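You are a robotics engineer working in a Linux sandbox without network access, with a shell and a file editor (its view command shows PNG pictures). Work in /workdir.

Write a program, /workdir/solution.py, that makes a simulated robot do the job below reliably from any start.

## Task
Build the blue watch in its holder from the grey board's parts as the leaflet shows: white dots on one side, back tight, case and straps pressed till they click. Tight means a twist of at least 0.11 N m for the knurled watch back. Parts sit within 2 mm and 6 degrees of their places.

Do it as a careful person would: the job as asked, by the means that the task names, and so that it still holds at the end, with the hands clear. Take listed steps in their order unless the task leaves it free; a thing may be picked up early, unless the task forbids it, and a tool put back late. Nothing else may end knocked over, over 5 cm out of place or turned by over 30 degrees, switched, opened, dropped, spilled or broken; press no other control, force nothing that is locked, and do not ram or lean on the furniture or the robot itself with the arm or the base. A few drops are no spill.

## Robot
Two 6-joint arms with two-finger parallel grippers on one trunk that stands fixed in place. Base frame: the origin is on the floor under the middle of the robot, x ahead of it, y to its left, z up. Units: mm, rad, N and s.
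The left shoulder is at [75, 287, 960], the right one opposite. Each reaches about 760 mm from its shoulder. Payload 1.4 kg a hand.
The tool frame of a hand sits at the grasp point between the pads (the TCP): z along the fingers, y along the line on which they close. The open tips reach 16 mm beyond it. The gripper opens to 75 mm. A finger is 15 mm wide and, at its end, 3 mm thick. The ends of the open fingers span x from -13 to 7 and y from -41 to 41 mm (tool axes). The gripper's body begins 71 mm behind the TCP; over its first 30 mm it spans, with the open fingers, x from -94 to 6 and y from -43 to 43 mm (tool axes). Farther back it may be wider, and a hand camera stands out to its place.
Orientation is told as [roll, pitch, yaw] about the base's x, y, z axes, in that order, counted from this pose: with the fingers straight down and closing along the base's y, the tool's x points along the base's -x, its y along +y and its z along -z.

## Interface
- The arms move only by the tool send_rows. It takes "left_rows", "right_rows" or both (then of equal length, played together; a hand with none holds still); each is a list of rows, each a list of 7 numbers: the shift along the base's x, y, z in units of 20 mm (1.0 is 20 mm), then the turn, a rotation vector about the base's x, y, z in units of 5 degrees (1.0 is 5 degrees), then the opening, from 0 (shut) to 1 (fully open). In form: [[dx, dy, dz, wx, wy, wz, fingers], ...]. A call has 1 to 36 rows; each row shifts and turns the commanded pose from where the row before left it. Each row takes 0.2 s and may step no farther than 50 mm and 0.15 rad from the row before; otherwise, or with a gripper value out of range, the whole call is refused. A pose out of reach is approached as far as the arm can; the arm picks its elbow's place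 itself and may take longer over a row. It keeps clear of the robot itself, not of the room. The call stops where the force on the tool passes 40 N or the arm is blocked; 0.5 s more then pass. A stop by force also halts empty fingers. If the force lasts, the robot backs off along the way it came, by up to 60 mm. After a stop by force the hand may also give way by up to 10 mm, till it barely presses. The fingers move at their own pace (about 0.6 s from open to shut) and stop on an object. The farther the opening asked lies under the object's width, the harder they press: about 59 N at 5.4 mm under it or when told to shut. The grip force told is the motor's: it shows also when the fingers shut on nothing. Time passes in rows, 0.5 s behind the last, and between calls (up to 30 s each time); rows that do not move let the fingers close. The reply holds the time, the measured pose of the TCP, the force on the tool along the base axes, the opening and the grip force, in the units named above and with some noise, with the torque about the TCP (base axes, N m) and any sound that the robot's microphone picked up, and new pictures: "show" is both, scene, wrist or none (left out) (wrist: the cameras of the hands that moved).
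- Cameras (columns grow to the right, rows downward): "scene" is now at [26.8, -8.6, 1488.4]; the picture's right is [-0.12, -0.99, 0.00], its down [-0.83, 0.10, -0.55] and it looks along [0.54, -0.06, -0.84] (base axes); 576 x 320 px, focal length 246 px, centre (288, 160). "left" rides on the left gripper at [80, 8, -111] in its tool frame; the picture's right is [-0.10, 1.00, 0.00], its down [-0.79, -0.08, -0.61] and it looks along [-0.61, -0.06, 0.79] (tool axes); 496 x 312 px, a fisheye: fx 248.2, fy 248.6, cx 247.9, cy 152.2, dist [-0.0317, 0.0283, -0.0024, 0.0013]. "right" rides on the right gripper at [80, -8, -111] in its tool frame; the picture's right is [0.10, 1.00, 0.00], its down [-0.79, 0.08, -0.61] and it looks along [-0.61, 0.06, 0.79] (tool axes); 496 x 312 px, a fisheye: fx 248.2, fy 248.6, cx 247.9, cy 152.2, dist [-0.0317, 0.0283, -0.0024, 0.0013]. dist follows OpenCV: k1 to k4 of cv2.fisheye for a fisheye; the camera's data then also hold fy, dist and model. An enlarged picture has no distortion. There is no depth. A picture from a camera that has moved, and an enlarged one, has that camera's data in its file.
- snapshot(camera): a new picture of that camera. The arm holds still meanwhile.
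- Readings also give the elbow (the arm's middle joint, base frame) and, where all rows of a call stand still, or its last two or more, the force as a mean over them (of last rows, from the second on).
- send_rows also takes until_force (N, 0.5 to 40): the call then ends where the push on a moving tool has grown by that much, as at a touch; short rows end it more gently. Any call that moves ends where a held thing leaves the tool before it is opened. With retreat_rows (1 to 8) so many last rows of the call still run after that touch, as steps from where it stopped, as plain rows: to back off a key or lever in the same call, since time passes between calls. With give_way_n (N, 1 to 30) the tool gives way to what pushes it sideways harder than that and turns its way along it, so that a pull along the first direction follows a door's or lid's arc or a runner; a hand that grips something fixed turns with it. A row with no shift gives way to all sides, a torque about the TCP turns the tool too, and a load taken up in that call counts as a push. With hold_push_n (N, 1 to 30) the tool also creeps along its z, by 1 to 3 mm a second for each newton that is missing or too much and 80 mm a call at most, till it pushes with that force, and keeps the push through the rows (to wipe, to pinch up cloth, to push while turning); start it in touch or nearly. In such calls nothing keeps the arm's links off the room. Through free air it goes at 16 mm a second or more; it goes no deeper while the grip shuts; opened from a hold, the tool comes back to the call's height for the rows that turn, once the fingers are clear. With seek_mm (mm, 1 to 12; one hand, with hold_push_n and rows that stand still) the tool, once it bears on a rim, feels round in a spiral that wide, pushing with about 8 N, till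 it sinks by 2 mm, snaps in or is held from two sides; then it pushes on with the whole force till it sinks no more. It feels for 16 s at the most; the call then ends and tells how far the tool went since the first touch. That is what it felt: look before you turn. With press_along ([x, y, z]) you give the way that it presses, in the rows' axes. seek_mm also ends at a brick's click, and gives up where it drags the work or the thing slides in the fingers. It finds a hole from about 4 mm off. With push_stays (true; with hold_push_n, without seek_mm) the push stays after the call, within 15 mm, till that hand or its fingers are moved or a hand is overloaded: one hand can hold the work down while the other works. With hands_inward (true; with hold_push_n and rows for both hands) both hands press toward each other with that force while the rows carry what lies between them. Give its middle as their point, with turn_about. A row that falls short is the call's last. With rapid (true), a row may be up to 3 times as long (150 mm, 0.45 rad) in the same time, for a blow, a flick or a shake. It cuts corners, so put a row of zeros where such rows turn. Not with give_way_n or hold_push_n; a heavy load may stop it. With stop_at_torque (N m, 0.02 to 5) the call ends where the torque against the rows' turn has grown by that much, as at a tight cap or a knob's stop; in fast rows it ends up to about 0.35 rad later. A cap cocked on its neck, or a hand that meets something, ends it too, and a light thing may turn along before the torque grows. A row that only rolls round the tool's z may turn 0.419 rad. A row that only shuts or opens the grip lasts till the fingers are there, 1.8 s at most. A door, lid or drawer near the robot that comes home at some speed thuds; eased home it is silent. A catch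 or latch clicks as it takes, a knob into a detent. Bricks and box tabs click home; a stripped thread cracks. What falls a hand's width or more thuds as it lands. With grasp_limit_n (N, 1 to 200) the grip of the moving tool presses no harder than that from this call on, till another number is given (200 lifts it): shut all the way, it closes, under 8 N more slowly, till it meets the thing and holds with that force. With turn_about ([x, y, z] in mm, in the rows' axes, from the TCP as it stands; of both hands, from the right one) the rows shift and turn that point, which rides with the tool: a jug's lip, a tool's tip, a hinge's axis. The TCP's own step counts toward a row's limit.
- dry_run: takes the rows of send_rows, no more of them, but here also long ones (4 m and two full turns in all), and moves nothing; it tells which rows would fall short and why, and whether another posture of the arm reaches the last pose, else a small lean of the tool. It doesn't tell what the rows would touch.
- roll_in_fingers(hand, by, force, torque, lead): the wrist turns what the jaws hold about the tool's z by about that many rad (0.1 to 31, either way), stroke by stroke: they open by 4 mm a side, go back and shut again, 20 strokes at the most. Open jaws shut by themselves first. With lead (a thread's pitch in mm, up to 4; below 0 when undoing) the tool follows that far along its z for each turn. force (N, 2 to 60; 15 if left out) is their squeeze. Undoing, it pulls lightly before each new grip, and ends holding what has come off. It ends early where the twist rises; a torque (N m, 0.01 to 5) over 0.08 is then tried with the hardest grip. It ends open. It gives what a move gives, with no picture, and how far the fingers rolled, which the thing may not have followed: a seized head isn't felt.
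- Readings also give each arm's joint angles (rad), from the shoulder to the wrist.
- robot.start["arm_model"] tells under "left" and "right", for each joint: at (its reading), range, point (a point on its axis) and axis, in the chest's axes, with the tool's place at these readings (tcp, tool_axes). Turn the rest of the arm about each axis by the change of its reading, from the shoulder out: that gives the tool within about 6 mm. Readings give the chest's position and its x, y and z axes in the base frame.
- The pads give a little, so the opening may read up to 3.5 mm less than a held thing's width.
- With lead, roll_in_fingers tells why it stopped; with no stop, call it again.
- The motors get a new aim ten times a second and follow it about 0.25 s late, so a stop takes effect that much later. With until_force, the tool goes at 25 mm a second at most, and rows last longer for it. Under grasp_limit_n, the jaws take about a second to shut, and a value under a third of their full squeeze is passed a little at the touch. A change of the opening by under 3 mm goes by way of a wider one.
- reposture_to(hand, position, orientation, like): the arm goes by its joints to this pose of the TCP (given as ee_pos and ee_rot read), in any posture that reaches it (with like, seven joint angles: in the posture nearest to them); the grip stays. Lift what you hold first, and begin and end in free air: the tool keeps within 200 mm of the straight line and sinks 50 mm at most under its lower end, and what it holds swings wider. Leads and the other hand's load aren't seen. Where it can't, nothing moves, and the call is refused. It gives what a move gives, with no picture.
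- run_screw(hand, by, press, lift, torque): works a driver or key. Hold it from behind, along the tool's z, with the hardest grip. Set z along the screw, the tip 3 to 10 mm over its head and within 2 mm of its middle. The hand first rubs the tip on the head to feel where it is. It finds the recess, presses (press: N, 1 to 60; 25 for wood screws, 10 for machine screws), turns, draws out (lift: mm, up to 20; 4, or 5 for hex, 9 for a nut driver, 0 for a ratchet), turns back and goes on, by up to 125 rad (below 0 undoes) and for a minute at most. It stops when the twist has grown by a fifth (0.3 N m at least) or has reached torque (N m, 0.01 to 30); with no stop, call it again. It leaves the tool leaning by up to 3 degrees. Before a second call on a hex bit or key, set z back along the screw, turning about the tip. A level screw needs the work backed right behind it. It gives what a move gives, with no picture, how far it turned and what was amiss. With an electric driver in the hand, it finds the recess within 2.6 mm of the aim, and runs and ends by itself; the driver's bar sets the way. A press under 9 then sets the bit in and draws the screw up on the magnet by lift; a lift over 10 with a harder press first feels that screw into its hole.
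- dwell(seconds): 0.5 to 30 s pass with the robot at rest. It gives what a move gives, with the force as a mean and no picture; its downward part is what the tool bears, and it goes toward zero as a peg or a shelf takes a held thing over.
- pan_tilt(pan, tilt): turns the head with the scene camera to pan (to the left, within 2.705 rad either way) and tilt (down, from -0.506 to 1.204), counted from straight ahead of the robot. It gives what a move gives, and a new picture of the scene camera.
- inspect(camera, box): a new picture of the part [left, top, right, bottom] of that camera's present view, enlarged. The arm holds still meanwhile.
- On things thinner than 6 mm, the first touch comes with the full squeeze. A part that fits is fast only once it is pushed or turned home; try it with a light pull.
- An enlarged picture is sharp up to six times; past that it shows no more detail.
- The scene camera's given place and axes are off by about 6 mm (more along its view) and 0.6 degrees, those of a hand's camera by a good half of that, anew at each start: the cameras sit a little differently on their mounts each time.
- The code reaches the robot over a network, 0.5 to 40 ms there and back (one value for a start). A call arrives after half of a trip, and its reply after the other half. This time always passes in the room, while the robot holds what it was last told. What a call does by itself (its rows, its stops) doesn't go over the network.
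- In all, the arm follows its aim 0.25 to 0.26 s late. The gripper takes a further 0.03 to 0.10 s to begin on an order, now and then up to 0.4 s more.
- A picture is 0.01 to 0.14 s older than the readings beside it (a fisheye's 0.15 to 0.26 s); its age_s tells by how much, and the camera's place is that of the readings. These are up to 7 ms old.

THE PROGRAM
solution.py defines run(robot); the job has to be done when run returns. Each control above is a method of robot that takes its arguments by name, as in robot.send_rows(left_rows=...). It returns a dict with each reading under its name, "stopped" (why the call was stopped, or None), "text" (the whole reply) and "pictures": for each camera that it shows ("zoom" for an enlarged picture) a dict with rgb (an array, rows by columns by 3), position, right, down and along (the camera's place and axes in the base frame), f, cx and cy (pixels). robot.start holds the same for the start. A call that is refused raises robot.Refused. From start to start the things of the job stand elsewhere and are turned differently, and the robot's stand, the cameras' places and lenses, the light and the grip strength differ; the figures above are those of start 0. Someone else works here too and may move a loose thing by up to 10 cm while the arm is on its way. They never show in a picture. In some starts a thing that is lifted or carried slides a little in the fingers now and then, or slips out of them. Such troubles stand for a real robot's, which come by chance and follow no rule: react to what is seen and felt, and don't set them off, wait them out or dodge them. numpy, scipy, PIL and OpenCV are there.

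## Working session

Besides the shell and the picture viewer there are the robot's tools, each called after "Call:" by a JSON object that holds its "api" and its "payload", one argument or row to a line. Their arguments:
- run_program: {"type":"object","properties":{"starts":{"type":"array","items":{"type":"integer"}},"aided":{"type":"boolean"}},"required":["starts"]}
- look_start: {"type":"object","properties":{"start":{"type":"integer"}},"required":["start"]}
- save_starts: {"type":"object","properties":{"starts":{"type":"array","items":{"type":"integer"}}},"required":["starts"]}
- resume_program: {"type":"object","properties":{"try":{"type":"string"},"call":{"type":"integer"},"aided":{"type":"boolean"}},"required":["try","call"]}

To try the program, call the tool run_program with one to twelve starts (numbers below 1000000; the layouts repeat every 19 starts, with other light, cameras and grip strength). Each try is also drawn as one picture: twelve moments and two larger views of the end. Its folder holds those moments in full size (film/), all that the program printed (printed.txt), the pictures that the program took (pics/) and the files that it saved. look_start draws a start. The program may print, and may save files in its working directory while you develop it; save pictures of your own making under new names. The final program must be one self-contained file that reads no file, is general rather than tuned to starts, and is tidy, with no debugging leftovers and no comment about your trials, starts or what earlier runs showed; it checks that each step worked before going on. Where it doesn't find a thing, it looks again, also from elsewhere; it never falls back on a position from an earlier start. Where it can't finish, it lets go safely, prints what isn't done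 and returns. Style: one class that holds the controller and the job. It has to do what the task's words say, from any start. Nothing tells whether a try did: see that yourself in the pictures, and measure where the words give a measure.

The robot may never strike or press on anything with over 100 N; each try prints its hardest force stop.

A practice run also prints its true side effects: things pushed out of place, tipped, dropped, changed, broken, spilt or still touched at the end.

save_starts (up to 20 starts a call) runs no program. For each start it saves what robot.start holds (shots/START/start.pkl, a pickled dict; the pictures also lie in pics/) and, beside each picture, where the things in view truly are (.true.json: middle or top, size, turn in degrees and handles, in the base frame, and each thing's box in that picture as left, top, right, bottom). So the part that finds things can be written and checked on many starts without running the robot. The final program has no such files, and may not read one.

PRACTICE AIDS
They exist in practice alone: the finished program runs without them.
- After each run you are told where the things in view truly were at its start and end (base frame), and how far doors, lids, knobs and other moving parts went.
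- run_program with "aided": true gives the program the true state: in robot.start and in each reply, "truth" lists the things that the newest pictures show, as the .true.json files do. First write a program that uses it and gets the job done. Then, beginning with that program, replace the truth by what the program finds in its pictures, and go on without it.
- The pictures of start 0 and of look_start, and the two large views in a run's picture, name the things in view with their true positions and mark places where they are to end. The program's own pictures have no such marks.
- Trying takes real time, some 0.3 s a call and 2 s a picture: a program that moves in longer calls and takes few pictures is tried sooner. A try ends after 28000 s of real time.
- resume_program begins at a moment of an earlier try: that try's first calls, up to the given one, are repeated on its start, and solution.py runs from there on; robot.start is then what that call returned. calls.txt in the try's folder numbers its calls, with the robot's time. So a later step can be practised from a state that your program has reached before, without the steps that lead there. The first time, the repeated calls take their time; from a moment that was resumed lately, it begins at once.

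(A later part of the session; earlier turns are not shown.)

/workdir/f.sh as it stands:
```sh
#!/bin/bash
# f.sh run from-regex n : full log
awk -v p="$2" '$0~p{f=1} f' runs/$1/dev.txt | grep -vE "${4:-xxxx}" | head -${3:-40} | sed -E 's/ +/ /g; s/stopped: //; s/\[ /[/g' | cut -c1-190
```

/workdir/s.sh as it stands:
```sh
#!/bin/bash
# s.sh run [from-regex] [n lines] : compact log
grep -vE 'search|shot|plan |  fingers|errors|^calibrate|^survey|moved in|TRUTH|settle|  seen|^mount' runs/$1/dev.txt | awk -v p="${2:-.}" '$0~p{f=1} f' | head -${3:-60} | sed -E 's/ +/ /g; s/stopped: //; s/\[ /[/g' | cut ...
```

Call:
{"api": "run_program", "payload": {
  "starts": [0,1,2,4,5,8,14,9,10,15,16,17],
  "aided": true
}}

```text
start 0: the program ran to its end; ended at 1502 s after 954 calls; force stops 0; side effects: none; picture: runs/041_start0/film.png
truly, at the start (base frame, mm): orange bezel middle [578.0, -78.0, 797.0], turned -100.0 degrees; round display board middle [549.0, -245.0, 798.0], turned -100.0 degrees; blue watch case middle [421.0, -99.0, 792.0], turned 133.0 degrees; knurled watch back middle [499.0, -140.0, 798.0], turned -100.0 degrees; buckle strap middle [485.0, -223.0, 797.0], turned -100.0 degrees; holed strap middle [443.0, -168.0, 797.0], turned 80.0 degrees; watch kit board middle [509.0, -152.0, 787.0], turned -100.0 degrees; watch holder middle [460.0, 160.0, 793.0], turned -90.0 degrees; watch leaflet middle [629.0, 238.0, 913.0], turned -84.0 degrees; case back middle [680.0, -270.0, 785.0], turned -90.0 degrees; circuit board middle [685.0, -205.0, 790.0], turned -55.0 degrees; open watch head middle [685.0, -205.0, 789.0], turned -90.0 degrees; smudged case back middle [680.0, -318.0, 785.0], turned -90.0 degrees; circuit board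 middle [690.0, -150.0, 790.0], turned -90.0 degrees; open watch head middle [690.0, -150.0, 789.0], turned -90.0 degrees
truly, at the end (base frame, mm): orange bezel middle [460.0, 160.0, 798.0], turned 119.0 degrees; round display board middle [460.0, 160.0, 802.0], turned -94.0 degrees; blue watch case middle [460.0, 160.0, 803.0], turned -91.0 degrees; knurled watch back middle [460.0, 160.0, 810.0], turned -168.0 degrees; buckle strap middle [459.0, 94.0, 806.0], turned -91.0 degrees; holed strap middle [460.0, 239.0, 806.0], turned -90.0 degrees; watch holder middle [460.0, 160.0, 793.0], turned -90.0 degrees
truly, parts that move: top gift box lid turns from 0 (shut) to 150 (open) degrees: -0 at the start, -0 to -0 on the way, -0 at the end; press ram slides from 0 (shut) to 42 (open) mm: 0 at the start, 0 to 0 on the way, 0 at the end
The watch is built.

start 1: the program ran to its end; ended at 291 s after 79 calls; force stops 0; side effects: none; picture: runs/041_start1/film.png
truly, at the start (base frame, mm): orange bezel middle [510.0, -34.0, 797.0], turned -89.0 degrees; round display board middle [514.0, -204.0, 798.0], turned -89.0 degrees; yellow retaining ring middle [443.0, -36.0, 797.0], turned -89.0 degrees; blue watch case middle [405.0, -383.0, 786.0], turned -21.0 degrees; knurled watch back middle [445.0, -111.0, 798.0], turned -89.0 degrees; buckle strap middle [447.0, -195.0, 797.0], turned -89.0 degrees; holed strap middle [396.0, -149.0, 797.0], turned 91.0 degrees; watch holder middle [410.0, 160.0, 793.0], turned -90.0 degrees; watch kit board middle [457.0, -121.0, 787.0], turned -89.0 degrees; watch leaflet middle [592.0, 276.0, 913.0], turned -96.0 degrees
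truly, at the end (base frame, mm): orange bezel middle [510.0, -34.0, 797.0], turned -89.0 degrees; round display board middle [514.0, -204.0, 798.0], turned -89.0 degrees; yellow retaining ring middle [443.0, -36.0, 797.0], turned -89.0 degrees; blue watch case middle [405.0, -383.0, 786.0], turned -21.0 degrees; knurled watch back middle [445.0, -111.0, 798.0], turned -89.0 degrees; buckle strap middle [447.0, -195.0, 797.0], turned -89.0 degrees; holed strap middle [396.0, -149.0, 797.0], turned 91.0 degrees; watch kit board middle [457.0, -121.0, 787.0], turned -89.0 degrees; circuit board middle [640.0, -150.0, 790.0], turned -90.0 degrees; open watch head middle [640.0, -150.0, 789.0], turned -90.0 degrees; antistatic brush middle [669.0, -75.0, 786.0], turned 0.0 degrees; watch holder middle [410.0, 160.0, 793.0], turned -90.0 degrees; circuit board middle [635.0, -205.0, 790.0], turned -55.0 degrees; open watch head middle [635.0, -205.0, 789.0], turned -90.0 degrees; circuit board middle [725.0, -170.0, 787.0], turned -90.0 degrees; soldering mat middle [685.0, -225.0, 782.0], turned -90.0 degrees
truly, parts that move: test jig power switch slides from 0 (shut) to 12 (open) mm: 0 at the start, 0 to 0 on the way, 0 at the end; first part of the holed strap turns from -40 (shut) to 40 (open) degrees: 0.3 at the start, 0.3 to 0.3 on the way, 0.3 at the end
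Looking again, since the left hand cannot get at the bezel.
Looking again, since the left hand cannot get at the bezel.
Looking again, since the left hand cannot get at the bezel.
dev abort

start 2: the program ran to its end; ended at 1598 s after 1018 calls; force stops 0; side effects: none; picture: runs/041_start2/film.png
truly, at the start (base frame, mm): orange bezel middle [510.0, -40.0, 797.0], turned -90.0 degrees; round display board middle [510.0, -210.0, 798.0], turned -90.0 degrees; yellow retaining ring middle [443.0, -40.0, 797.0], turned -90.0 degrees; blue watch case middle [477.0, -375.0, 786.0], turned -160.0 degrees; knurled watch back middle [443.0, -115.0, 798.0], turned -90.0 degrees; buckle strap middle [443.0, -199.0, 797.0], turned -90.0 degrees; holed strap middle [393.0, -152.0, 797.0], turned 90.0 degrees; watch holder middle [410.0, 160.0, 793.0], turned -90.0 degrees; watch kit board middle [455.0, -125.0, 787.0], turned -90.0 degrees; watch leaflet middle [596.0, 244.0, 913.0], turned -87.0 degrees
truly, at the end (base frame, mm): orange bezel middle [410.0, 160.0, 798.0], turned -151.0 degrees; round display board middle [410.0, 160.0, 802.0], turned -89.0 degrees; yellow retaining ring middle [410.0, 160.0, 804.0], turned -31.0 degrees; blue watch case middle [410.0, 160.0, 803.0], turned -90.0 degrees; knurled watch back middle [410.0, 160.0, 810.0], turned 45.0 degrees; buckle strap middle [410.0, 94.0, 806.0], turned -90.0 degrees; holed strap middle [410.0, 239.0, 806.0], turned -91.0 degrees; watch holder middle [410.0, 160.0, 793.0], turned -90.0 degrees; watch leaflet middle [596.0, 244.0, 913.0], turned -87.0 degrees; test jig power switch middle [645.0, 641.0, 827.0], slid to 0.0 (shut 0.0, open 12.0)
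truly, parts that move: test jig power switch slides from 0 (shut) to 12 (open) mm: 0 at the start, 0 to 0 on the way, 0 at the end; bottom gift box lid turns from 0 (shut) to 150 (open) degrees: -0 at the start, -0 to -0 on the way, -0 at the end; press ram slides from 0 (shut) to 42 (open) mm: 0 at the start, 0 to 0 on the way, 0 at the end; press lever turns from 0 (shut) to 90 (open) degrees: -0 at the start, -0 to -0 on the way, -0 at the end
The watch is built.

start 4: the program ran to its end; ended at 1452 s after 869 calls; force stops 0; side effects: none; picture: runs/041_start4/film.png
truly, at the start (base frame, mm): orange bezel middle [494.0, -42.0, 797.0], turned -80.0 degrees; round display board middle [522.0, -210.0, 798.0], turned -80.0 degrees; yellow retaining ring middle [428.0, -53.0, 797.0], turned -80.0 degrees; blue watch case middle [362.0, -53.0, 792.0], turned 144.0 degrees; knurled watch back middle [440.0, -127.0, 798.0], turned -80.0 degrees; buckle strap middle [454.0, -211.0, 797.0], turned -80.0 degrees; holed strap middle [397.0, -172.0, 797.0], turned 100.0 degrees; watch kit board middle [454.0, -135.0, 787.0], turned -80.0 degrees; watch holder middle [410.0, 210.0, 793.0], turned -90.0 degrees; case back middle [630.0, -220.0, 785.0], turned -90.0 degrees; smudged case back middle [630.0, -268.0, 785.0], turned -90.0 degrees; circuit board middle [635.0, -155.0, 790.0], turned -55.0 degrees; open watch head middle [635.0, -155.0, 789.0], turned -90.0 degrees; circuit board middle [640.0, -100.0, 790.0], turned -90.0 degrees; open watch head middle [640.0, -100.0, 789.0], turned -90.0 degrees; soldering mat middle [685.0, -175.0, 782.0], turned -90.0 degrees
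truly, at the end (base frame, mm): orange bezel middle [410.0, 210.0, 798.0], turned -137.0 degrees; yellow retaining ring middle [410.0, 210.0, 804.0], turned -107.0 degrees; blue watch case middle [410.0, 210.0, 803.0], turned -91.0 degrees; knurled watch back middle [410.0, 210.0, 810.0], turned -108.0 degrees; buckle strap middle [409.0, 143.0, 806.0], turned -90.0 degrees; holed strap middle [410.0, 289.0, 806.0], turned -89.0 degrees; watch holder middle [410.0, 210.0, 793.0], turned -90.0 degrees; watch leaflet middle [606.0, 335.0, 913.0], turned -81.0 degrees
truly, parts that move: top gift box lid turns from 0 (shut) to 150 (open) degrees: -0 at the start, -0 to -0 on the way, -0 at the end
Looking again, since the buckle strap is not where it was.
The watch is built.

start 5: the program ran to its end; ended at 1512 s after 944 calls; force stops 0; side effects: none; picture: runs/041_start5/film.png
truly, at the start (base frame, mm): orange bezel middle [557.0, -149.0, 797.0], turned -90.0 degrees; round display board middle [556.0, -319.0, 798.0], turned -90.0 degrees; yellow retaining ring middle [490.0, -148.0, 797.0], turned -90.0 degrees; blue watch case middle [414.0, -341.0, 792.0], turned 103.0 degrees; knurled watch back middle [489.0, -223.0, 798.0], turned -90.0 degrees; buckle strap middle [489.0, -307.0, 797.0], turned -90.0 degrees; holed strap middle [439.0, -260.0, 797.0], turned 90.0 degrees; watch holder middle [460.0, 110.0, 793.0], turned -90.0 degrees; watch kit board middle [501.0, -233.0, 787.0], turned -90.0 degrees; watch leaflet middle [671.0, 178.0, 913.0], turned -95.0 degrees
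truly, at the end (base frame, mm): orange bezel middle [460.0, 111.0, 798.0], turned 163.0 degrees; round display board middle [460.0, 111.0, 802.0], turned -88.0 degrees; blue watch case middle [460.0, 111.0, 803.0], turned -90.0 degrees; knurled watch back middle [460.0, 111.0, 810.0], turned 150.0 degrees; buckle strap middle [460.0, 44.0, 806.0], turned -90.0 degrees; holed strap middle [460.0, 190.0, 806.0], turned -90.0 degrees
truly, parts that move: bottom gift box lid turns from 0 (shut) to 150 (open) degrees: -0 at the start, -0 to -0 on the way, -0 at the end; top gift box lid turns from 0 (shut) to 150 (open) degrees: -0 at the start, -0 to -0 on the way, -0 at the end
The watch is built.

start 8: the program ran to its end; ended at 1317 s after 865 calls; force stops 0; side effects: none; picture: runs/041_start8/film.png
truly, at the start (base frame, mm): orange bezel middle [551.0, 21.0, 797.0], turned -90.0 degrees; round display board middle [552.0, -149.0, 798.0], turned -90.0 degrees; yellow retaining ring middle [484.0, 21.0, 797.0], turned -90.0 degrees; blue watch case middle [545.0, -248.0, 786.0], turned 56.0 degrees; knurled watch back middle [484.0, -54.0, 798.0], turned -90.0 degrees; buckle strap middle [485.0, -138.0, 797.0], turned -90.0 degrees; holed strap middle [435.0, -91.0, 797.0], turned 90.0 degrees; watch holder middle [460.0, 210.0, 793.0], turned -90.0 degrees; watch kit board middle [496.0, -64.0, 787.0], turned -90.0 degrees; watch leaflet middle [646.0, 341.0, 913.0], turned -80.0 degrees
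truly, at the end (base frame, mm): orange bezel middle [460.0, 210.0, 798.0], turned -150.0 degrees; round display board middle [460.0, 211.0, 802.0], turned -88.0 degrees; blue watch case middle [460.0, 210.0, 803.0], turned -89.0 degrees; knurled watch back middle [460.0, 210.0, 810.0], turned 47.0 degrees; buckle strap middle [461.0, 144.0, 806.0], turned -89.0 degrees; holed strap middle [458.0, 289.0, 806.0], turned -89.0 degrees; watch holder middle [460.0, 210.0, 793.0], turned -90.0 degrees; watch leaflet middle [646.0, 341.0, 913.0], turned -80.0 degrees
truly, parts that move: bottom gift box lid turns from 0 (shut) to 150 (open) degrees: -0 at the start, -0 to -0 on the way, -0 at the end; top gift box lid turns from 0 (shut) to 150 (open) degrees: -0 at the start, -0 to -0 on the way, -0 at the end; press ram slides from 0 (shut) to 42 (open) mm: 0 at the start, 0 to 0 on the way, 0 at the end; press lever turns from 0 (shut) to 90 (open) degrees: -0 at the start, -0 to -0 on the way, -0 at the end
The watch is built.

start 14: the program ran to its end; ended at 1193 s after 757 calls; force stops 0; side effects: none; picture: runs/041_start14/film.png
truly, at the start (base frame, mm): orange bezel middle [510.0, 10.0, 797.0], turned -90.0 degrees; round display board middle [510.0, -160.0, 798.0], turned -90.0 degrees; yellow retaining ring middle [443.0, 10.0, 797.0], turned -90.0 degrees; blue watch case middle [341.0, -116.0, 787.0], turned 99.0 degrees; knurled watch back middle [443.0, -65.0, 798.0], turned -90.0 degrees; buckle strap middle [443.0, -149.0, 797.0], turned -90.0 degrees; holed strap middle [393.0, -102.0, 797.0], turned 90.0 degrees; watch holder middle [410.0, 210.0, 793.0], turned -90.0 degrees; watch kit board middle [455.0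, -75.0, 787.0], turned -90.0 degrees; watch leaflet middle [594.0, 310.0, 913.0], turned -91.0 degrees
truly, at the end (base frame, mm): orange bezel middle [410.0, 210.0, 798.0], turned -135.0 degrees; round display board middle [410.0, 210.0, 802.0], turned -89.0 degrees; blue watch case middle [410.0, 210.0, 803.0], turned -90.0 degrees; knurled watch back middle [410.0, 210.0, 810.0], turned 46.0 degrees; buckle strap middle [409.0, 144.0, 806.0], turned -91.0 degrees; holed strap middle [410.0, 289.0, 806.0], turned -89.0 degrees; watch holder middle [410.0, 210.0, 793.0], turned -90.0 degrees; watch leaflet middle [594.0, 310.0, 913.0], turned -91.0 degrees; test jig power switch middle [645.0, 691.0, 827.0], slid to 0.0 (shut 0.0, open 12.0)
truly, parts that move: test jig power switch slides from 0 (shut) to 12 (open) mm: 0 at the start, 0 to 0 on the way, 0 at the end; bottom gift box lid turns from 0 (shut) to 150 (open) degrees: -0 at the start, -0 to -0 on the way, -0 at the end; top gift box lid turns from 0 (shut) to 150 (open) degrees: -0 at the start, -0 to -0 on the way, -0 at the end; press ram slides from 0 (shut) to 42 (open) mm: 0 at the start, 0 to 0 on the way, 0 at the end; press lever turns from 0 (shut) to 90 (open) degrees: -0 at the start, -0 to -0 on the way, -0 at the end
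The watch is built.

start 9: the program ran to its end; ended at 1551 s after 980 calls; force stops 0; side effects: none; picture: runs/041_start9/film.png
truly, at the start (base frame, mm): orange bezel middle [565.0, -126.0, 797.0], turned -85.0 degrees; round display board middle [579.0, -295.0, 798.0], turned -85.0 degrees; blue watch case middle [421.0, -284.0, 791.0], turned 58.0 degrees; knurled watch back middle [505.0, -206.0, 798.0], turned -85.0 degrees; buckle strap middle [511.0, -290.0, 797.0], turned -85.0 degrees; holed strap middle [458.0, -247.0, 797.0], turned 95.0 degrees; watch holder middle [460.0, 110.0, 793.0], turned -90.0 degrees; watch kit board middle [517.0, -215.0, 787.0], turned -85.0 degrees; watch leaflet middle [643.0, 165.0, 913.0], turned -80.0 degrees; case back middle [680.0, -320.0, 785.0], turned -90.0 degrees; circuit board middle [685.0, -255.0, 790.0], turned -55.0 degrees; open watch head middle [685.0, -255.0, 789.0], turned -90.0 degrees; circuit board middle [690.0, -200.0, 790.0], turned -90.0 degrees; open watch head middle [690.0, -200.0, 789.0], turned -90.0 degrees
truly, at the end (base frame, mm): orange bezel middle [460.0, 110.0, 798.0], turned -61.0 degrees; round display board middle [460.0, 110.0, 802.0], turned -89.0 degrees; blue watch case middle [460.0, 110.0, 803.0], turned -91.0 degrees; knurled watch back middle [460.0, 110.0, 810.0], turned 14.0 degrees; buckle strap middle [459.0, 44.0, 806.0], turned -91.0 degrees; holed strap middle [462.0, 189.0, 806.0], turned -91.0 degrees
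truly, parts that move: top gift box lid turns from 0 (shut) to 150 (open) degrees: -0 at the start, -0 to -0 on the way, -0 at the end
The watch is built.

start 10: the program ran to its end; ended at 1705 s after 1026 calls; force stops 0; side effects: none; picture: runs/041_start10/film.png
truly, at the start (base frame, mm): orange bezel middle [512.0, -148.0, 797.0], turned -89.0 degrees; round display board middle [516.0, -318.0, 798.0], turned -89.0 degrees; yellow retaining ring middle [445.0, -149.0, 797.0], turned -89.0 degrees; blue watch case middle [356.0, -219.0, 791.0], turned -62.0 degrees; knurled watch back middle [447.0, -224.0, 798.0], turned -89.0 degrees; buckle strap middle [449.0, -309.0, 797.0], turned -89.0 degrees; holed strap middle [398.0, -263.0, 797.0], turned 91.0 degrees; watch kit board middle [459.0, -234.0, 787.0], turned -89.0 degrees; watch holder middle [410.0, 110.0, 793.0], turned -90.0 degrees; case back middle [630.0, -320.0, 785.0], turned -90.0 degrees; smudged case back middle [630.0, -368.0, 785.0], turned -90.0 degrees; circuit board middle [635.0, -255.0, 790.0], turned -55.0 degrees; open watch head middle [635.0, -255.0, 789.0], turned -90.0 degrees; watch leaflet middle [582.0, 220.0, 913.0], turned -94.0 degrees; circuit board middle [640.0, -200.0, 790.0], turned -90.0 degrees; open watch head middle [640.0, -200.0, 789.0], turned -90.0 degrees
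truly, at the end (base frame, mm): orange bezel middle [410.0, 110.0, 798.0], turned -164.0 degrees; round display board middle [410.0, 110.0, 802.0], turned -87.0 degrees; blue watch case middle [410.0, 110.0, 803.0], turned -90.0 degrees; knurled watch back middle [410.0, 110.0, 810.0], turned 1.0 degrees; buckle strap middle [410.0, 44.0, 806.0], turned -90.0 degrees; holed strap middle [410.0, 189.0, 806.0], turned -90.0 degrees; watch kit board middle [459.0, -234.0, 787.0], turned -89.0 degrees; test jig power switch middle [645.0, 591.0, 827.0], slid to 0.0 (shut 0.0, open 12.0)
truly, parts that move: test jig power switch slides from 0 (shut) to 12 (open) mm: 0 at the start, 0 to 0 on the way, 0 at the end; top gift box lid turns from 0 (shut) to 150 (open) degrees: -0 at the start, -0 to -0 on the way, -0 at the end
Looking again, since the case is not where it was.
Looking again, since the right hand missed the ring.
The watch is built.

start 15: the program ran to its end; ended at 1620 s after 1009 calls; force stops 0; side effects: none; picture: runs/041_start15/film.png
truly, at the start (base frame, mm): orange bezel middle [505.0, -134.0, 797.0], turned -84.0 degrees; round display board middle [523.0, -303.0, 798.0], turned -84.0 degrees; yellow retaining ring middle [438.0, -141.0, 797.0], turned -84.0 degrees; blue watch case middle [507.0, -505.0, 786.0], turned 148.0 degrees; knurled watch back middle [446.0, -216.0, 798.0], turned -84.0 degrees; buckle strap middle [455.0, -299.0, 797.0], turned -84.0 degrees; holed strap middle [400.0, -258.0, 797.0], turned 96.0 degrees; watch holder middle [410.0, 60.0, 793.0], turned -90.0 degrees; watch kit board middle [459.0, -224.0, 787.0], turned -84.0 degrees; watch leaflet middle [633.0, 162.0, 913.0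], turned -92.0 degrees
truly, at the end (base frame, mm): orange bezel middle [410.0, 61.0, 798.0], turned 93.0 degrees; round display board middle [410.0, 60.0, 802.0], turned -88.0 degrees; yellow retaining ring middle [410.0, 60.0, 804.0], turned -113.0 degrees; blue watch case middle [410.0, 61.0, 803.0], turned -89.0 degrees; knurled watch back middle [410.0, 61.0, 810.0], turned 1.0 degrees; buckle strap middle [411.0, -6.0, 806.0], turned -89.0 degrees; holed strap middle [409.0, 140.0, 806.0], turned -90.0 degrees; test jig power switch middle [645.0, 541.0, 827.0], slid to 0.0 (shut 0.0, open 12.0); watch kit board middle [459.0, -224.0, 787.0], turned -84.0 degrees
truly, parts that move: test jig power switch slides from 0 (shut) to 12 (open) mm: 0 at the start, 0 to 0 on the way, 0 at the end; test jig erase button slides from 0 (shut) to 2 (open) mm: -0 at the start, -0 to -0 on the way, -0 at the end; top gift box lid turns from 0 (shut) to 150 (open) degrees: -0 at the start, -0 to -0 on the way, -0 at the end; press ram slides from 0 (shut) to 42 (open) mm: 0 at the start, 0 to 0 on the way, 0 at the end; test jig test button slides from 0 (shut) to 2 (open) mm: -0 at the start, -0 to -0 on the way, -0 at the end
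Looking again, since the holed strap is not where it was.
The watch is built.

start 16: the program ran to its end; ended at 2323 s after 1432 calls; force stops 0; side effects: none; picture: runs/041_start16/film.png
truly, at the start (base frame, mm): orange bezel middle [525.0, -331.0, 797.0], turned -94.0 degrees; round display board middle [514.0, -501.0, 798.0], turned -94.0 degrees; yellow retaining ring middle [459.0, -327.0, 797.0], turned -94.0 degrees; blue watch case middle [369.0, -351.0, 791.0], turned 54.0 degrees; knurled watch back middle [453.0, -401.0, 798.0], turned -94.0 degrees; buckle strap middle [448.0, -486.0, 797.0], turned -94.0 degrees; holed strap middle [401.0, -435.0, 797.0], turned 86.0 degrees; watch holder middle [410.0, 10.0, 793.0], turned -90.0 degrees; watch leaflet middle [608.0, 95.0, 913.0], turned -87.0 degrees; watch kit board middle [465.0, -412.0, 787.0], turned -94.0 degrees; test jig power switch middle [645.0, 491.0, 827.0], slid to 0.0 (shut 0.0, open 12.0)
truly, at the end (base frame, mm): orange bezel middle [410.0, 11.0, 798.0], turned 179.0 degrees; round display board middle [410.0, 11.0, 802.0], turned -91.0 degrees; yellow retaining ring middle [410.0, 11.0, 804.0], turned 57.0 degrees; blue watch case middle [410.0, 11.0, 803.0], turned -91.0 degrees; knurled watch back middle [410.0, 11.0, 810.0], turned 0.0 degrees; buckle strap middle [409.0, -56.0, 806.0], turned -91.0 degrees; holed strap middle [411.0, 90.0, 806.0], turned -91.0 degrees; watch kit board middle [465.0, -412.0, 787.0], turned -94.0 degrees
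truly, parts that move: test jig power switch slides from 0 (shut) to 12 (open) mm: 0 at the start, 0 to 0 on the way, 0 at the end; top gift box lid turns from 0 (shut) to 150 (open) degrees: -0 at the start, -0 to -0 on the way, -0 at the end; test jig test button slides from 0 (shut) to 2 (open) mm: -0 at the start, -0 to -0 on the way, -0 at the end
Looking again, since the display does not go home.
The watch is built.

start 17: the program ran to its end; ended at 1228 s after 810 calls; force stops 0; side effects: none; picture: runs/041_start17/film.png
truly, at the start (base frame, mm): orange bezel middle [505.0, 6.0, 797.0], turned -91.0 degrees; round display board middle [504.0, -164.0, 798.0], turned -91.0 degrees; yellow retaining ring middle [438.0, 7.0, 797.0], turned -91.0 degrees; blue watch case middle [354.0, -10.0, 792.0], turned -22.0 degrees; knurled watch back middle [438.0, -68.0, 798.0], turned -91.0 degrees; buckle strap middle [437.0, -153.0, 797.0], turned -91.0 degrees; holed strap middle [387.0, -105.0, 797.0], turned 89.0 degrees; watch kit board middle [449.0, -79.0, 787.0], turned -91.0 degrees; watch holder middle [410.0, 210.0, 793.0], turned -90.0 degrees; circuit board middle [635.0, -155.0, 790.0], turned -55.0 degrees; open watch head middle [635.0, -155.0, 789.0], turned -90.0 degrees; circuit board middle [640.0, -100.0, 790.0], turned -90.0 degrees; open watch head middle [640.0, -100.0, 789.0], turned -90.0 degrees; case back middle [630.0, -220.0, 785.0], turned -90.0 degrees; watch leaflet middle [620.0, 333.0, 913.0], turned -96.0 degrees; smudged case back middle [630.0, -268.0, 785.0], turned -90.0 degrees
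truly, at the end (base frame, mm): orange bezel middle [410.0, 209.0, 798.0], turned -122.0 degrees; round display board middle [410.0, 209.0, 802.0], turned -92.0 degrees; yellow retaining ring middle [410.0, 209.0, 804.0], turned 118.0 degrees; blue watch case middle [410.0, 209.0, 803.0], turned -91.0 degrees; knurled watch back middle [410.0, 209.0, 810.0], turned 45.0 degrees; buckle strap middle [409.0, 143.0, 806.0], turned -91.0 degrees; holed strap middle [412.0, 288.0, 806.0], turned -92.0 degrees; watch holder middle [410.0, 210.0, 793.0], turned -90.0 degrees; watch leaflet middle [620.0, 333.0, 913.0], turned -96.0 degrees
truly, parts that move: top gift box lid turns from 0 (shut) to 150 (open) degrees: -0 at the start, -0 to -0 on the way, -0 at the end; press ram slides from 0 (shut) to 42 (open) mm: 0 at the start, 0 to 0 on the way, 0 at the end; press lever turns from 0 (shut) to 90 (open) degrees: -0 at the start, -0 to -0 on the way, -0 at the end
The watch is built.
```

```bash
cd /workdir; ./f.sh 041_start1 . 45
```

```text
survey @call 0 t=0.0 real 0
 [1] search holder n=60 r=(200, 400) score 1.73 [406. 154.98 781.95] rpy[-0.1 0.2 -179.6] moved [-114. 154.98 0.25] 21.8s
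 [2] search holder n=65 r=15 score 1.81 [405.35 154.63 782.96] rpy[0.2 -0.3 -179.7] moved [-0.65 -0.36 1.01] 16.6s
 [2] search holder n=65 r=15 score 2.13 [405.31 154.63 783.03] rpy[-0.2 0.3 0.2] moved [-0.69 -0.36 1.08] 22.1s
 [1] search board n=60 r=(200, 400) score 1.93 [455.26 -126.47 780.21] rpy[-0.2 -0.1 1.5] moved [-64.74 -126.47 0.21] 13.4s
 [3] search board n=65 r=15 score 1.95 [454.31 -126.07 781.56] rpy[-0.4 0.1 1.4] moved [-0.95 0.4 1.35] 15.8s
 [3] search board n=65 r=15 score 1.58 [454.36 -126.07 781.53] rpy[0.4 -0.1 -178.6] moved [-0.91 0.41 1.32] 14.6s
 [1] search leaflet n=13 r=(100, 200) score 1.45 [495.32 283.41 780.84] rpy[-0.7 -56.2 -5.1] moved [-0.75 38.81 -0.86] 4.5s
 scene error 1.7 [406.08 154.6 781.7 ] rpy[0. 0. 0.2] [455.21 -126.09 780. ] rpy[0. 0. 1.4]
calibrate left @call 6 t=10.7 real 123
 fingers [-1.66 -0.43 0.05] 0.84
 [4] search holder n=135 r=40 score 2.16 [407.88 163.08 774.86] rpy[1.2 2.5 -3.5] moved [1.81 8.48 -6.84] 63.1s
 errors [-22.19 -3.35 2.65 -3.67 0.6 3.91] mount [78.83 6.92 -107.96]
calibrate right @call 12 t=55.6 real 202
 fingers [-5.78 2.76 2.81] 0.88
 [5] search board n=135 r=40 score 2.08 [457.96 -110.98 783.51] rpy[1.8 -1.3 2. ] moved [2.74 15.12 3.51] 29.2s
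 errors [5.09 -4.28 -0.34 1.85 -1.34 -0.16] mount [73.85 -5.76 -107.52]
 [6] search bezel n=1 r=8 score 1.80 [507.29 -39.53 793.98] rpy[-0. 0. 1.4] moved [-1.37 0.26 -0.02] 0.6s
 [6] search display n=1 r=8 score 1.81 [512.9 -209.55 794.02] rpy[-0. -0. -1.7] moved [0.16 0.19 0.02] 0.5s
 [6] search ring n=1 r=8 score 1.76 [440.55 -40.96 794. ] rpy[-0. -0. 1.4] moved [-1.13 0.43 -0. ] 0.5s
 [6] search back n=1 r=8 score 1.77 [442.91 -116.13 793.98] rpy[-0. 0. 1.4] moved [-0.57 0.25 -0.02] 0.4s
 [6] search buckle strap n=1 r=8 score 1.72 [444.54 -166.14 793.96] rpy[0.1 0. 1.2] moved [0.37 0.23 -0.04] 0.3s
 [6] search holed strap n=1 r=8 score 1.96 [392.25 -107.66 794.03] rpy[-0.1 0. 1.7] moved [-0.5 -0.08 0.03] 0.3s
spot case @call 19 t=77.1 real 250
 [7] search case n=36 r=(155, 290) score 1.59 [402.48 -388.67 783. ] rpy[-0. 0. 69.3] moved [-42.74 -262.57 0. ] 9.2s
mount bezel @call 20 t=77.1 real 260
 plan left 7.1
 plan right 7.8
take left bezel @call 20 t=77.1 real 271
 plan left 7.1
 [8] search bezel n=7 r=25 score 1.92 [509.75 -42.31 799.08] rpy[-0.1 -1.1 1.4] moved [2.46 -2.79 5.1 ] 3.7s
 plan left inf
PRINT Looking again, since the left hand cannot get at the bezel.
survey @call 24 t=92.3 real 283
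 [9] search holder n=60 r=(200, 400) score 1.77 [406.07 154.67 781.85] rpy[-0. -0.2 0.4] moved [-113.93 154.67 0.15] 24.6s
 [10] search holder n=65 r=15 score 2.15 [406.48 154.81 781. ] rpy[-0.2 0.3 0.3] moved [0.41 0.14 -0.85] 17.0s
 [10] search holder n=65 r=15 score 1.82 [406.5 154.8 780.96] rpy[0.1 -0.3 -179.7] moved [0.43 0.14 -0.89] 17.8s
 [9] search board n=60 r=(200, 400) score 1.98 [455.28 -126.17 780.1 ] rpy[-0.1 -0. 1.5] moved [-64.72 -126.17 0.1 ] 6.5s
 [11] search board n=65 r=15 score 1.95 [455.14 -126.08 780.12] rpy[-0.4 0.1 1.4] moved [-0.14 0.09 0.02] 4.6s
 [11] search board n=65 r=15 score 1.58 [455.19 -126.07 780.08] rpy[0.4 -0.1 -178.6] moved [-0.09 0.09 -0.01] 6.2s
 [9] search leaflet n=13 r=(100, 200) score 1.44 [495.37 283.67 780.86] rpy[-0.5 -56.2 -5.2] moved [-0.72 38.96 -0.84] 1.6s
 scene error 1.3 [406.09 154.72 781.7 ] rpy[0. 0. 0.3] [455.23 -126.15 780. ] rpy[0. 0. 1.4]
calibrate left @call 35 t=108.9 real 378
 fingers [0.47 0.05 -0.85] 0.85
 [12] search holder n=135 r=40 score 2.15 [407.3 164.18 775.1 ] rpy[1.3 2.6 -3.5] moved [1.21 9.47 -6.6 ] 33.6s
```

```bash
cd /workdir && for r in 4 10 15; do echo == $r; grep -n -B9 -A3 'PRINT Looking' runs/041_start$r/dev.txt | sed -E 's/ +/ /g; s/\[ /[/g' | cut -c1-200; done
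```

```text
== 4
351- [73] search buckle strap n=1 r=15 score 1.88 [353.78 47.85 779.97] rpy[0. 0. 75.7] moved [-1.61 -0.66 -0.03] 0.3s
352- bearings [-0.27 -8.03 -4.44]
353- plan left 0.0
354-take left buckle strap @call 552 t=941.0 real 1216
355- plan left 0.0
356- [74] search buckle strap n=49 r=25 score 2.08 [354.05 46.15 781.1 ] rpy[-0.5 -0.1 76. ] moved [0.27 -1.7 1.13] 2.8s
357- plan left 0.0
358- [75] search buckle strap n=9 r=8 score 0.11 [356.63 40.83 782.98] rpy[0.1 0.2 69.6] moved [2.85 -7.02 3.01] 1.3s
359- [75] search buckle strap n=81 r=8 score 0.16 [358.74 39.82 785.94] rpy[12.2 10.7 70.6] moved [4.96 -8.02 5.96] 6.5s
360:PRINT Looking again, since the buckle strap is not where it was.
361-survey @call 562 t=959.2 real 1238
362- [76] search holder n=60 r=(200, 400) score 1.83 [413.49 209.75 781.93] rpy[0.3 -0. -0.2] moved [-106.51 209.75 0.23] 11.8s
363- [77] search holder n=65 r=15 score 2.04 [412.74 209.56 783.33] rpy[0.6 0.6 0. ] moved [-0.76 -0.19 1.4 ] 7.3s
== 10
92- release [397.7 -76.58 779.02] rpy[-0.5 -0.1 105.3] F -0.1
93- moved in release [-0. 0.2 -0.2 -0.1 0.1 0.2]
94- [23] search case n=1 r=15 score 1.42 [398.06 -75.42 780. ] rpy[-0. 0. 105.4] moved [0.36 1.16 0. ] 0.4s
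95- bearings [-5.78 -10.73 2.58]
96- plan left 0.3
97-take left case @call 136 t=277.6 real 515
98- plan left 0.3
99- [24] search case n=49 r=25 score 0.62 [423.84 -73.05 788.19] rpy[-1.3 -0.1 120.3] moved [25.78 2.37 8.19] 10.4s
100- [24] search case n=189 r=25 score 0.70 [423.43 -71.48 785.2 ] rpy[-2.4 -12.9 120.2] moved [25.37 3.94 5.19] 36.4s
101:PRINT Looking again, since the case is not where it was.
102-survey @call 141 t=288.9 real 568
103- [25] search holder n=60 r=(200, 400) score 1.73 [422.23 95.98 781.81] rpy[-0. -0.2 -0.3] moved [-97.77 95.98 0.11] 14.7s
104- [26] search holder n=65 r=15 score 2.06 [422.89 96.09 780.64] rpy[-0.2 0.1 -0.4] moved [0.65 0.11 -1.17] 14.2s
--
262-take right ring @call 417 t=735.6 real 1159
263- plan right 0.0
264- [60] search ring n=7 r=25 score 1.82 [456.41 -161.6 794.17] rpy[-0.2 -0. 0.9] moved [-0.84 2.89 0.18] 3.6s
265- plan right 0.0
266- [61] search ring n=3 r=8 score 1.88 [455.63 -165.21 792.15] rpy[-0.3 0.5 0.9] moved [-1.62 -0.72 -1.84] 0.5s
267- settle True in 2: miss [0.78 0.11 0.68 0.5 0.04 -0.07] F 0.6
268- settle True in 4: miss [0.08 0.08 0.59 0.91 0.06 -0.19] F 0.1
269- release None F 0.5
270- moved in release [-0.4 -0.4 0.1 -0. 0.1 0.1]
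271:PRINT Looking again, since the right hand missed the ring.
272-survey @call 434 t=763.0 real 1195
273- [62] search holder n=60 r=(200, 400) score 1.78 [422.24 96.04 781.81] rpy[0. -0.2 -0.3] moved [-97.76 96.04 0.11] 12.3s
274- [63] search holder n=65 r=15 score 2.05 [422.7 96.12 780.96] rpy[-0.3 0.1 -0.5] moved [0.46 0.08 -0.86] 7.7s
== 15
527- release [336.73 18.25 780.35] rpy[-0.2 0.9 -180. ] F 0.0
528- moved in release [0. -0. 0.1 -0.1 -0.1 0. ]
529- [108] search holed strap n=1 r=15 score 1.97 [336.34 16.37 780.06] rpy[-0. 0. 179.8] moved [-0.4 -1.88 0.06] 0.1s
530- bearings [6.17 6.47 -6.41]
531- plan left 0.0
532-take left holed strap @call 891 t=1379.5 real 1740
533- plan left 0.0
534- [109] search holed strap n=49 r=25 score 0.72 [311.13 4.72 768.5 ] rpy[0.3 0.2 -179.7] moved [-25.2 -11.66 -11.56] 6.6s
535- [109] search holed strap n=189 r=25 score 0.69 [313.45 13.96 778.6 ] rpy[0.4 17.8 180. ] moved [-22.89 -2.42 -1.46] 18.6s
536:PRINT Looking again, since the holed strap is not where it was.
537-survey @call 895 t=1389.7 real 1771
538- [110] search holder n=60 r=(200, 400) score 1.78 [403.06 71.25 782.02] rpy[0.1 -0.2 -0.8] moved [-116.94 71.25 0.32] 5.2s
539- [111] search holder n=65 r=15 score 1.93 [401.72 70.28 784.78] rpy[1. 0.9 -0.2] moved [-1.35 -0.97 2.76] 5.5s
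```

```bash
cd /workdir && for r in 4 10 15; do echo == $r; grep -A1 -E '^spot' runs/041_start$r/dev.txt | sed -E 's/ +/ /g; s/\[ /[/g' | cut -c1-150; done; grep -n "search ring" runs/041_start10/dev.txt | sed -E 's/ +/ /g; s/\[ /[/g' | cut -c1-150 | head; echo; ./s.sh 041_start16 'drop_in display' 70 130 | grep -E 'RESULT|release|PRINT|drop_in|clicked|nudge'
```

```text
== 4
spot case @call 19 t=81.1 real 271
 [7] search case n=36 r=(155, 290) score 1.63 [365.9 -54.22 782.99] rpy[-0. 0. -126.3] moved [-80. 81.81 -0.01] 11.6s
--
spot buckle strap @call 582 t=1043.3 real 1382
 [82] search buckle strap n=36 r=(155, 290) score 1.82 [401.85 70.55 783.01] rpy[-0.1 0. 72.3] moved [-44.07 206.65 0.01] 1.2s
== 10
spot case @call 19 t=80.5 real 256
 [7] search case n=36 r=(155, 290) score 1.58 [367.05 -234.42 783. ] rpy[0. -0. 29.3] moved [-93.54 14.96 0. ] 8.3s
--
spot case @call 162 t=381.5 real 745
 [31] search case n=36 r=(155, 290) score 1.38 [448.72 -65.88 782.97] rpy[0.1 0. 105.6] moved [-11.8 183.46 -0.03] 4.5s
== 15
spot case @call 18 t=75.5 real 259
 [7] search case n=36 r=(155, 290) score 1.58 [488.75 -488.39 782.97] rpy[-0.1 -0. -122.1] moved [50.19 -274.93 -0.03] 12.0s
--
spot holed strap @call 915 t=1493.6 real 1884
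 [116] search holed strap n=36 r=(155, 290) score 1.12 [583.34 -310.9 782.99] rpy[-0. -0. 178.6] moved [144.83 -97.44 -0.01] 1.2s
20: [6] search ring n=1 r=8 score 1.82 [457.14 -164.44 793.99] rpy[0. 0. 0.8] moved [-0.7 0.11 -0.01] 0.4s
120: [30] search ring n=1 r=8 score 1.81 [457.25 -164.49 793.99] rpy[0. 0. 0.9] moved [-0.49 0.03 -0.01] 0.3s
264: [60] search ring n=7 r=25 score 1.82 [456.41 -161.6 794.17] rpy[-0.2 -0. 0.9] moved [-0.84 2.89 0.18] 3.6s
266: [61] search ring n=3 r=8 score 1.88 [455.63 -165.21 792.15] rpy[-0.3 0.5 0.9] moved [-1.62 -0.72 -1.84] 0.5s
289: [67] search ring n=1 r=8 score 1.81 [457.04 -164.71 794. ] rpy[0. -0. 0.8] moved [-0.76 0.08 -0. ] 0.3s
298: [68] search ring n=7 r=25 score 1.90 [454.68 -164.28 795.77] rpy[0.1 0.2 0.9] moved [-2.36 0.43 1.77] 2.4s
300: [69] search ring n=3 r=8 score 1.89 [456.79 -165.65 793.8 ] rpy[-0. 0.2 0.9] moved [-0.25 -0.94 -0.2 ] 0.9s
305: [70] search ring n=1 r=2.5 score 1.87 [376.1 -80.24 810.19] rpy[0.3 0.3 104.9] moved [-0.62 -0. 0.27] 0.5s
308: [71] search ring n=1 r=15 score 1.82 [379.75 -77.88 780.11] rpy[-0.2 0.1 104.7] moved [2.74 1.28 0.11] 0.4s
313: [72] search ring n=7 r=25 score 1.95 [376.34 -80.8 783.34] rpy[-1. 0.1 104.7] moved [-3.41 -2.92 3.23] 0.9s

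drop_in display @call 318 t=590.6 real 919
 release [412.63 3.15 811.51] rpy[-1.6 0.3 0.4] F -0.5
 RESULT False [0.1 -0. 1.6 5.2 3.8 -0.1] true (365, [411.0, 9.0, 803.0], -90.0, 5)
nudge display 6.0 @call 365 t=645.3 real 1015
 clicked False F [-1.0, 0.7, 6.7] tip [1.02 -0.18 10.75] rpy[0. -5.1 -9.8]
 clicked False F [0.2, 0.3, 9.8] tip [0.84 -1.37 10.63] rpy[0.6 -4.3 -11.3]
 RESULT False [0.3 -0.2 1.3 4.3 3.5 0.1] true (414, [411.0, 9.0, 803.0], -90.0, 5)
nudge display 11.0 @call 414 t=715.8 real 1088
 clicked False F [-0.9, 0.4, 11.7] tip [0.4 -0.28 10.44] rpy[0.9 -4.9 -10.1]
 clicked False F [-1.3, 1.5, 13.3] tip [0.16 -1.08 10.25] rpy[1.6 -4.2 -12.2]
 RESULT False [-0.1 -0.8 1.7 3.3 3.6 -0.2] true (451, [410.0, 10.0, 803.0], -90.0, 5)
nudge display 16.0 @call 451 t=775.8 real 1171
 clicked False F [0.2, -0.1, 16.1] tip [1.57 -0.48 9.56] rpy[0.6 -3.7 -9.7]
 clicked False F [-0.9, 0.8, 15.7] tip [1.85 -1.14 9.41] rpy[1.1 -2.9 -11.3]
 RESULT False [0. -0.1 1.6 4.7 3.5 -0. ] true (493, [410.0, 10.0, 803.0], -90.0, 5)
nudge display 6.0 @call 493 t=840.4 real 1245
 clicked False F [1.1, -1.1, 9.2] tip [2.41 -0.53 10.6 ] rpy[0.2 -6. -9.6]
 clicked False F [0.6, 0.6, 8.6] tip [2.57 -1.22 10.71] rpy[0.8 -5.4 -11. ]
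 RESULT False [0. -0.2 1.5 4.3 3.4 -0.1] true (528, [410.0, 10.0, 803.0], -89.0, 5)
nudge display 11.0 @call 528 t=894.6 real 1315
 clicked False F [-0.9, 0.6, 11.6] tip [1.15 -0.69 10.35] rpy[-0.1 -4.7 -10.3]
 clicked False F [1.0, 0.5, 13.6] tip [1.07 -1.16 10.22] rpy[0.6 -4.3 -11.5]
 RESULT False [0.2 -0.2 1.4 4.1 3.2 0.1] true (572, [410.0, 10.0, 803.0], -89.0, 5)
nudge display 16.0 @call 572 t=960.0 real 1404
 clicked False F [-0.8, 0.1, 16.9] tip [1.6 0.12 9.34] rpy[1. -4.7 -9.8]
 clicked False F [-1.8, 1.1, 16.7] tip [1.76 -0.81 9.05] rpy[1.5 -4.1 -12.1]
 RESULT False [0.2 -0.3 1.3 3.9 3.3 0. ] true (613, [410.0, 10.0, 803.0], -89.0, 5)
nudge display 6.0 @call 613 t=1023.1 real 1497
 clicked False F [-1.8, 0.8, 6.5] tip [1.65 -0.83 11.18] rpy[0.3 -5.4 -10. ]
 clicked False F [-0.6, 1.5, 7.5] tip [1.84 -1.58 10.83] rpy[0.9 -4.6 -11.3]
 RESULT False [0. -0.2 1.5 4. 3.3 -0.3] true (653, [410.0, 10.0, 803.0], -89.0, 5)
nudge display 11.0 @call 653 t=1086.7 real 1579
 clicked False F [-1.1, 2.0, 12.3] tip [-0.72 -0.64 8.16] rpy[0.4 -3.7 -10.2]
 clicked False F [0.1, 2.7, 13.7] tip [-0.64 -2.16 8.83] rpy[1. -3.2 -11.8]
 RESULT False [0.2 -0.3 0.3 0.2 -0.3 5. ] true (713, [411.0, 10.0, 802.0], -85.0, 0)
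nudge display 6.0 @call 713 t=1170.0 real 1677
 clicked False F [-0.6, 0.4, 6.1] tip [3.44 -0.98 9.74] rpy[0.2 -6.2 -9.9]
 clicked False F [-2.0, 1.7, 5.0] tip [2.74 -1.5 9.68] rpy[0.1 -6. -15. ]
PRINT Looking again, since the display does not go home.
 RESULT True [0.4 0.2 0.2 0.1 -0.3 1.1] true (764, [411.0, 11.0, 802.0], -88.0, 0)
 release [366.25 -160.25 782.7 ] rpy[0.5 -0.2 165.3] F -0.3
drop_in ring @call 819 t=1431.0 real 1950
 release [412.83 4.01 810.25] rpy[0.4 -0.2 -1.5] F 0.6
```

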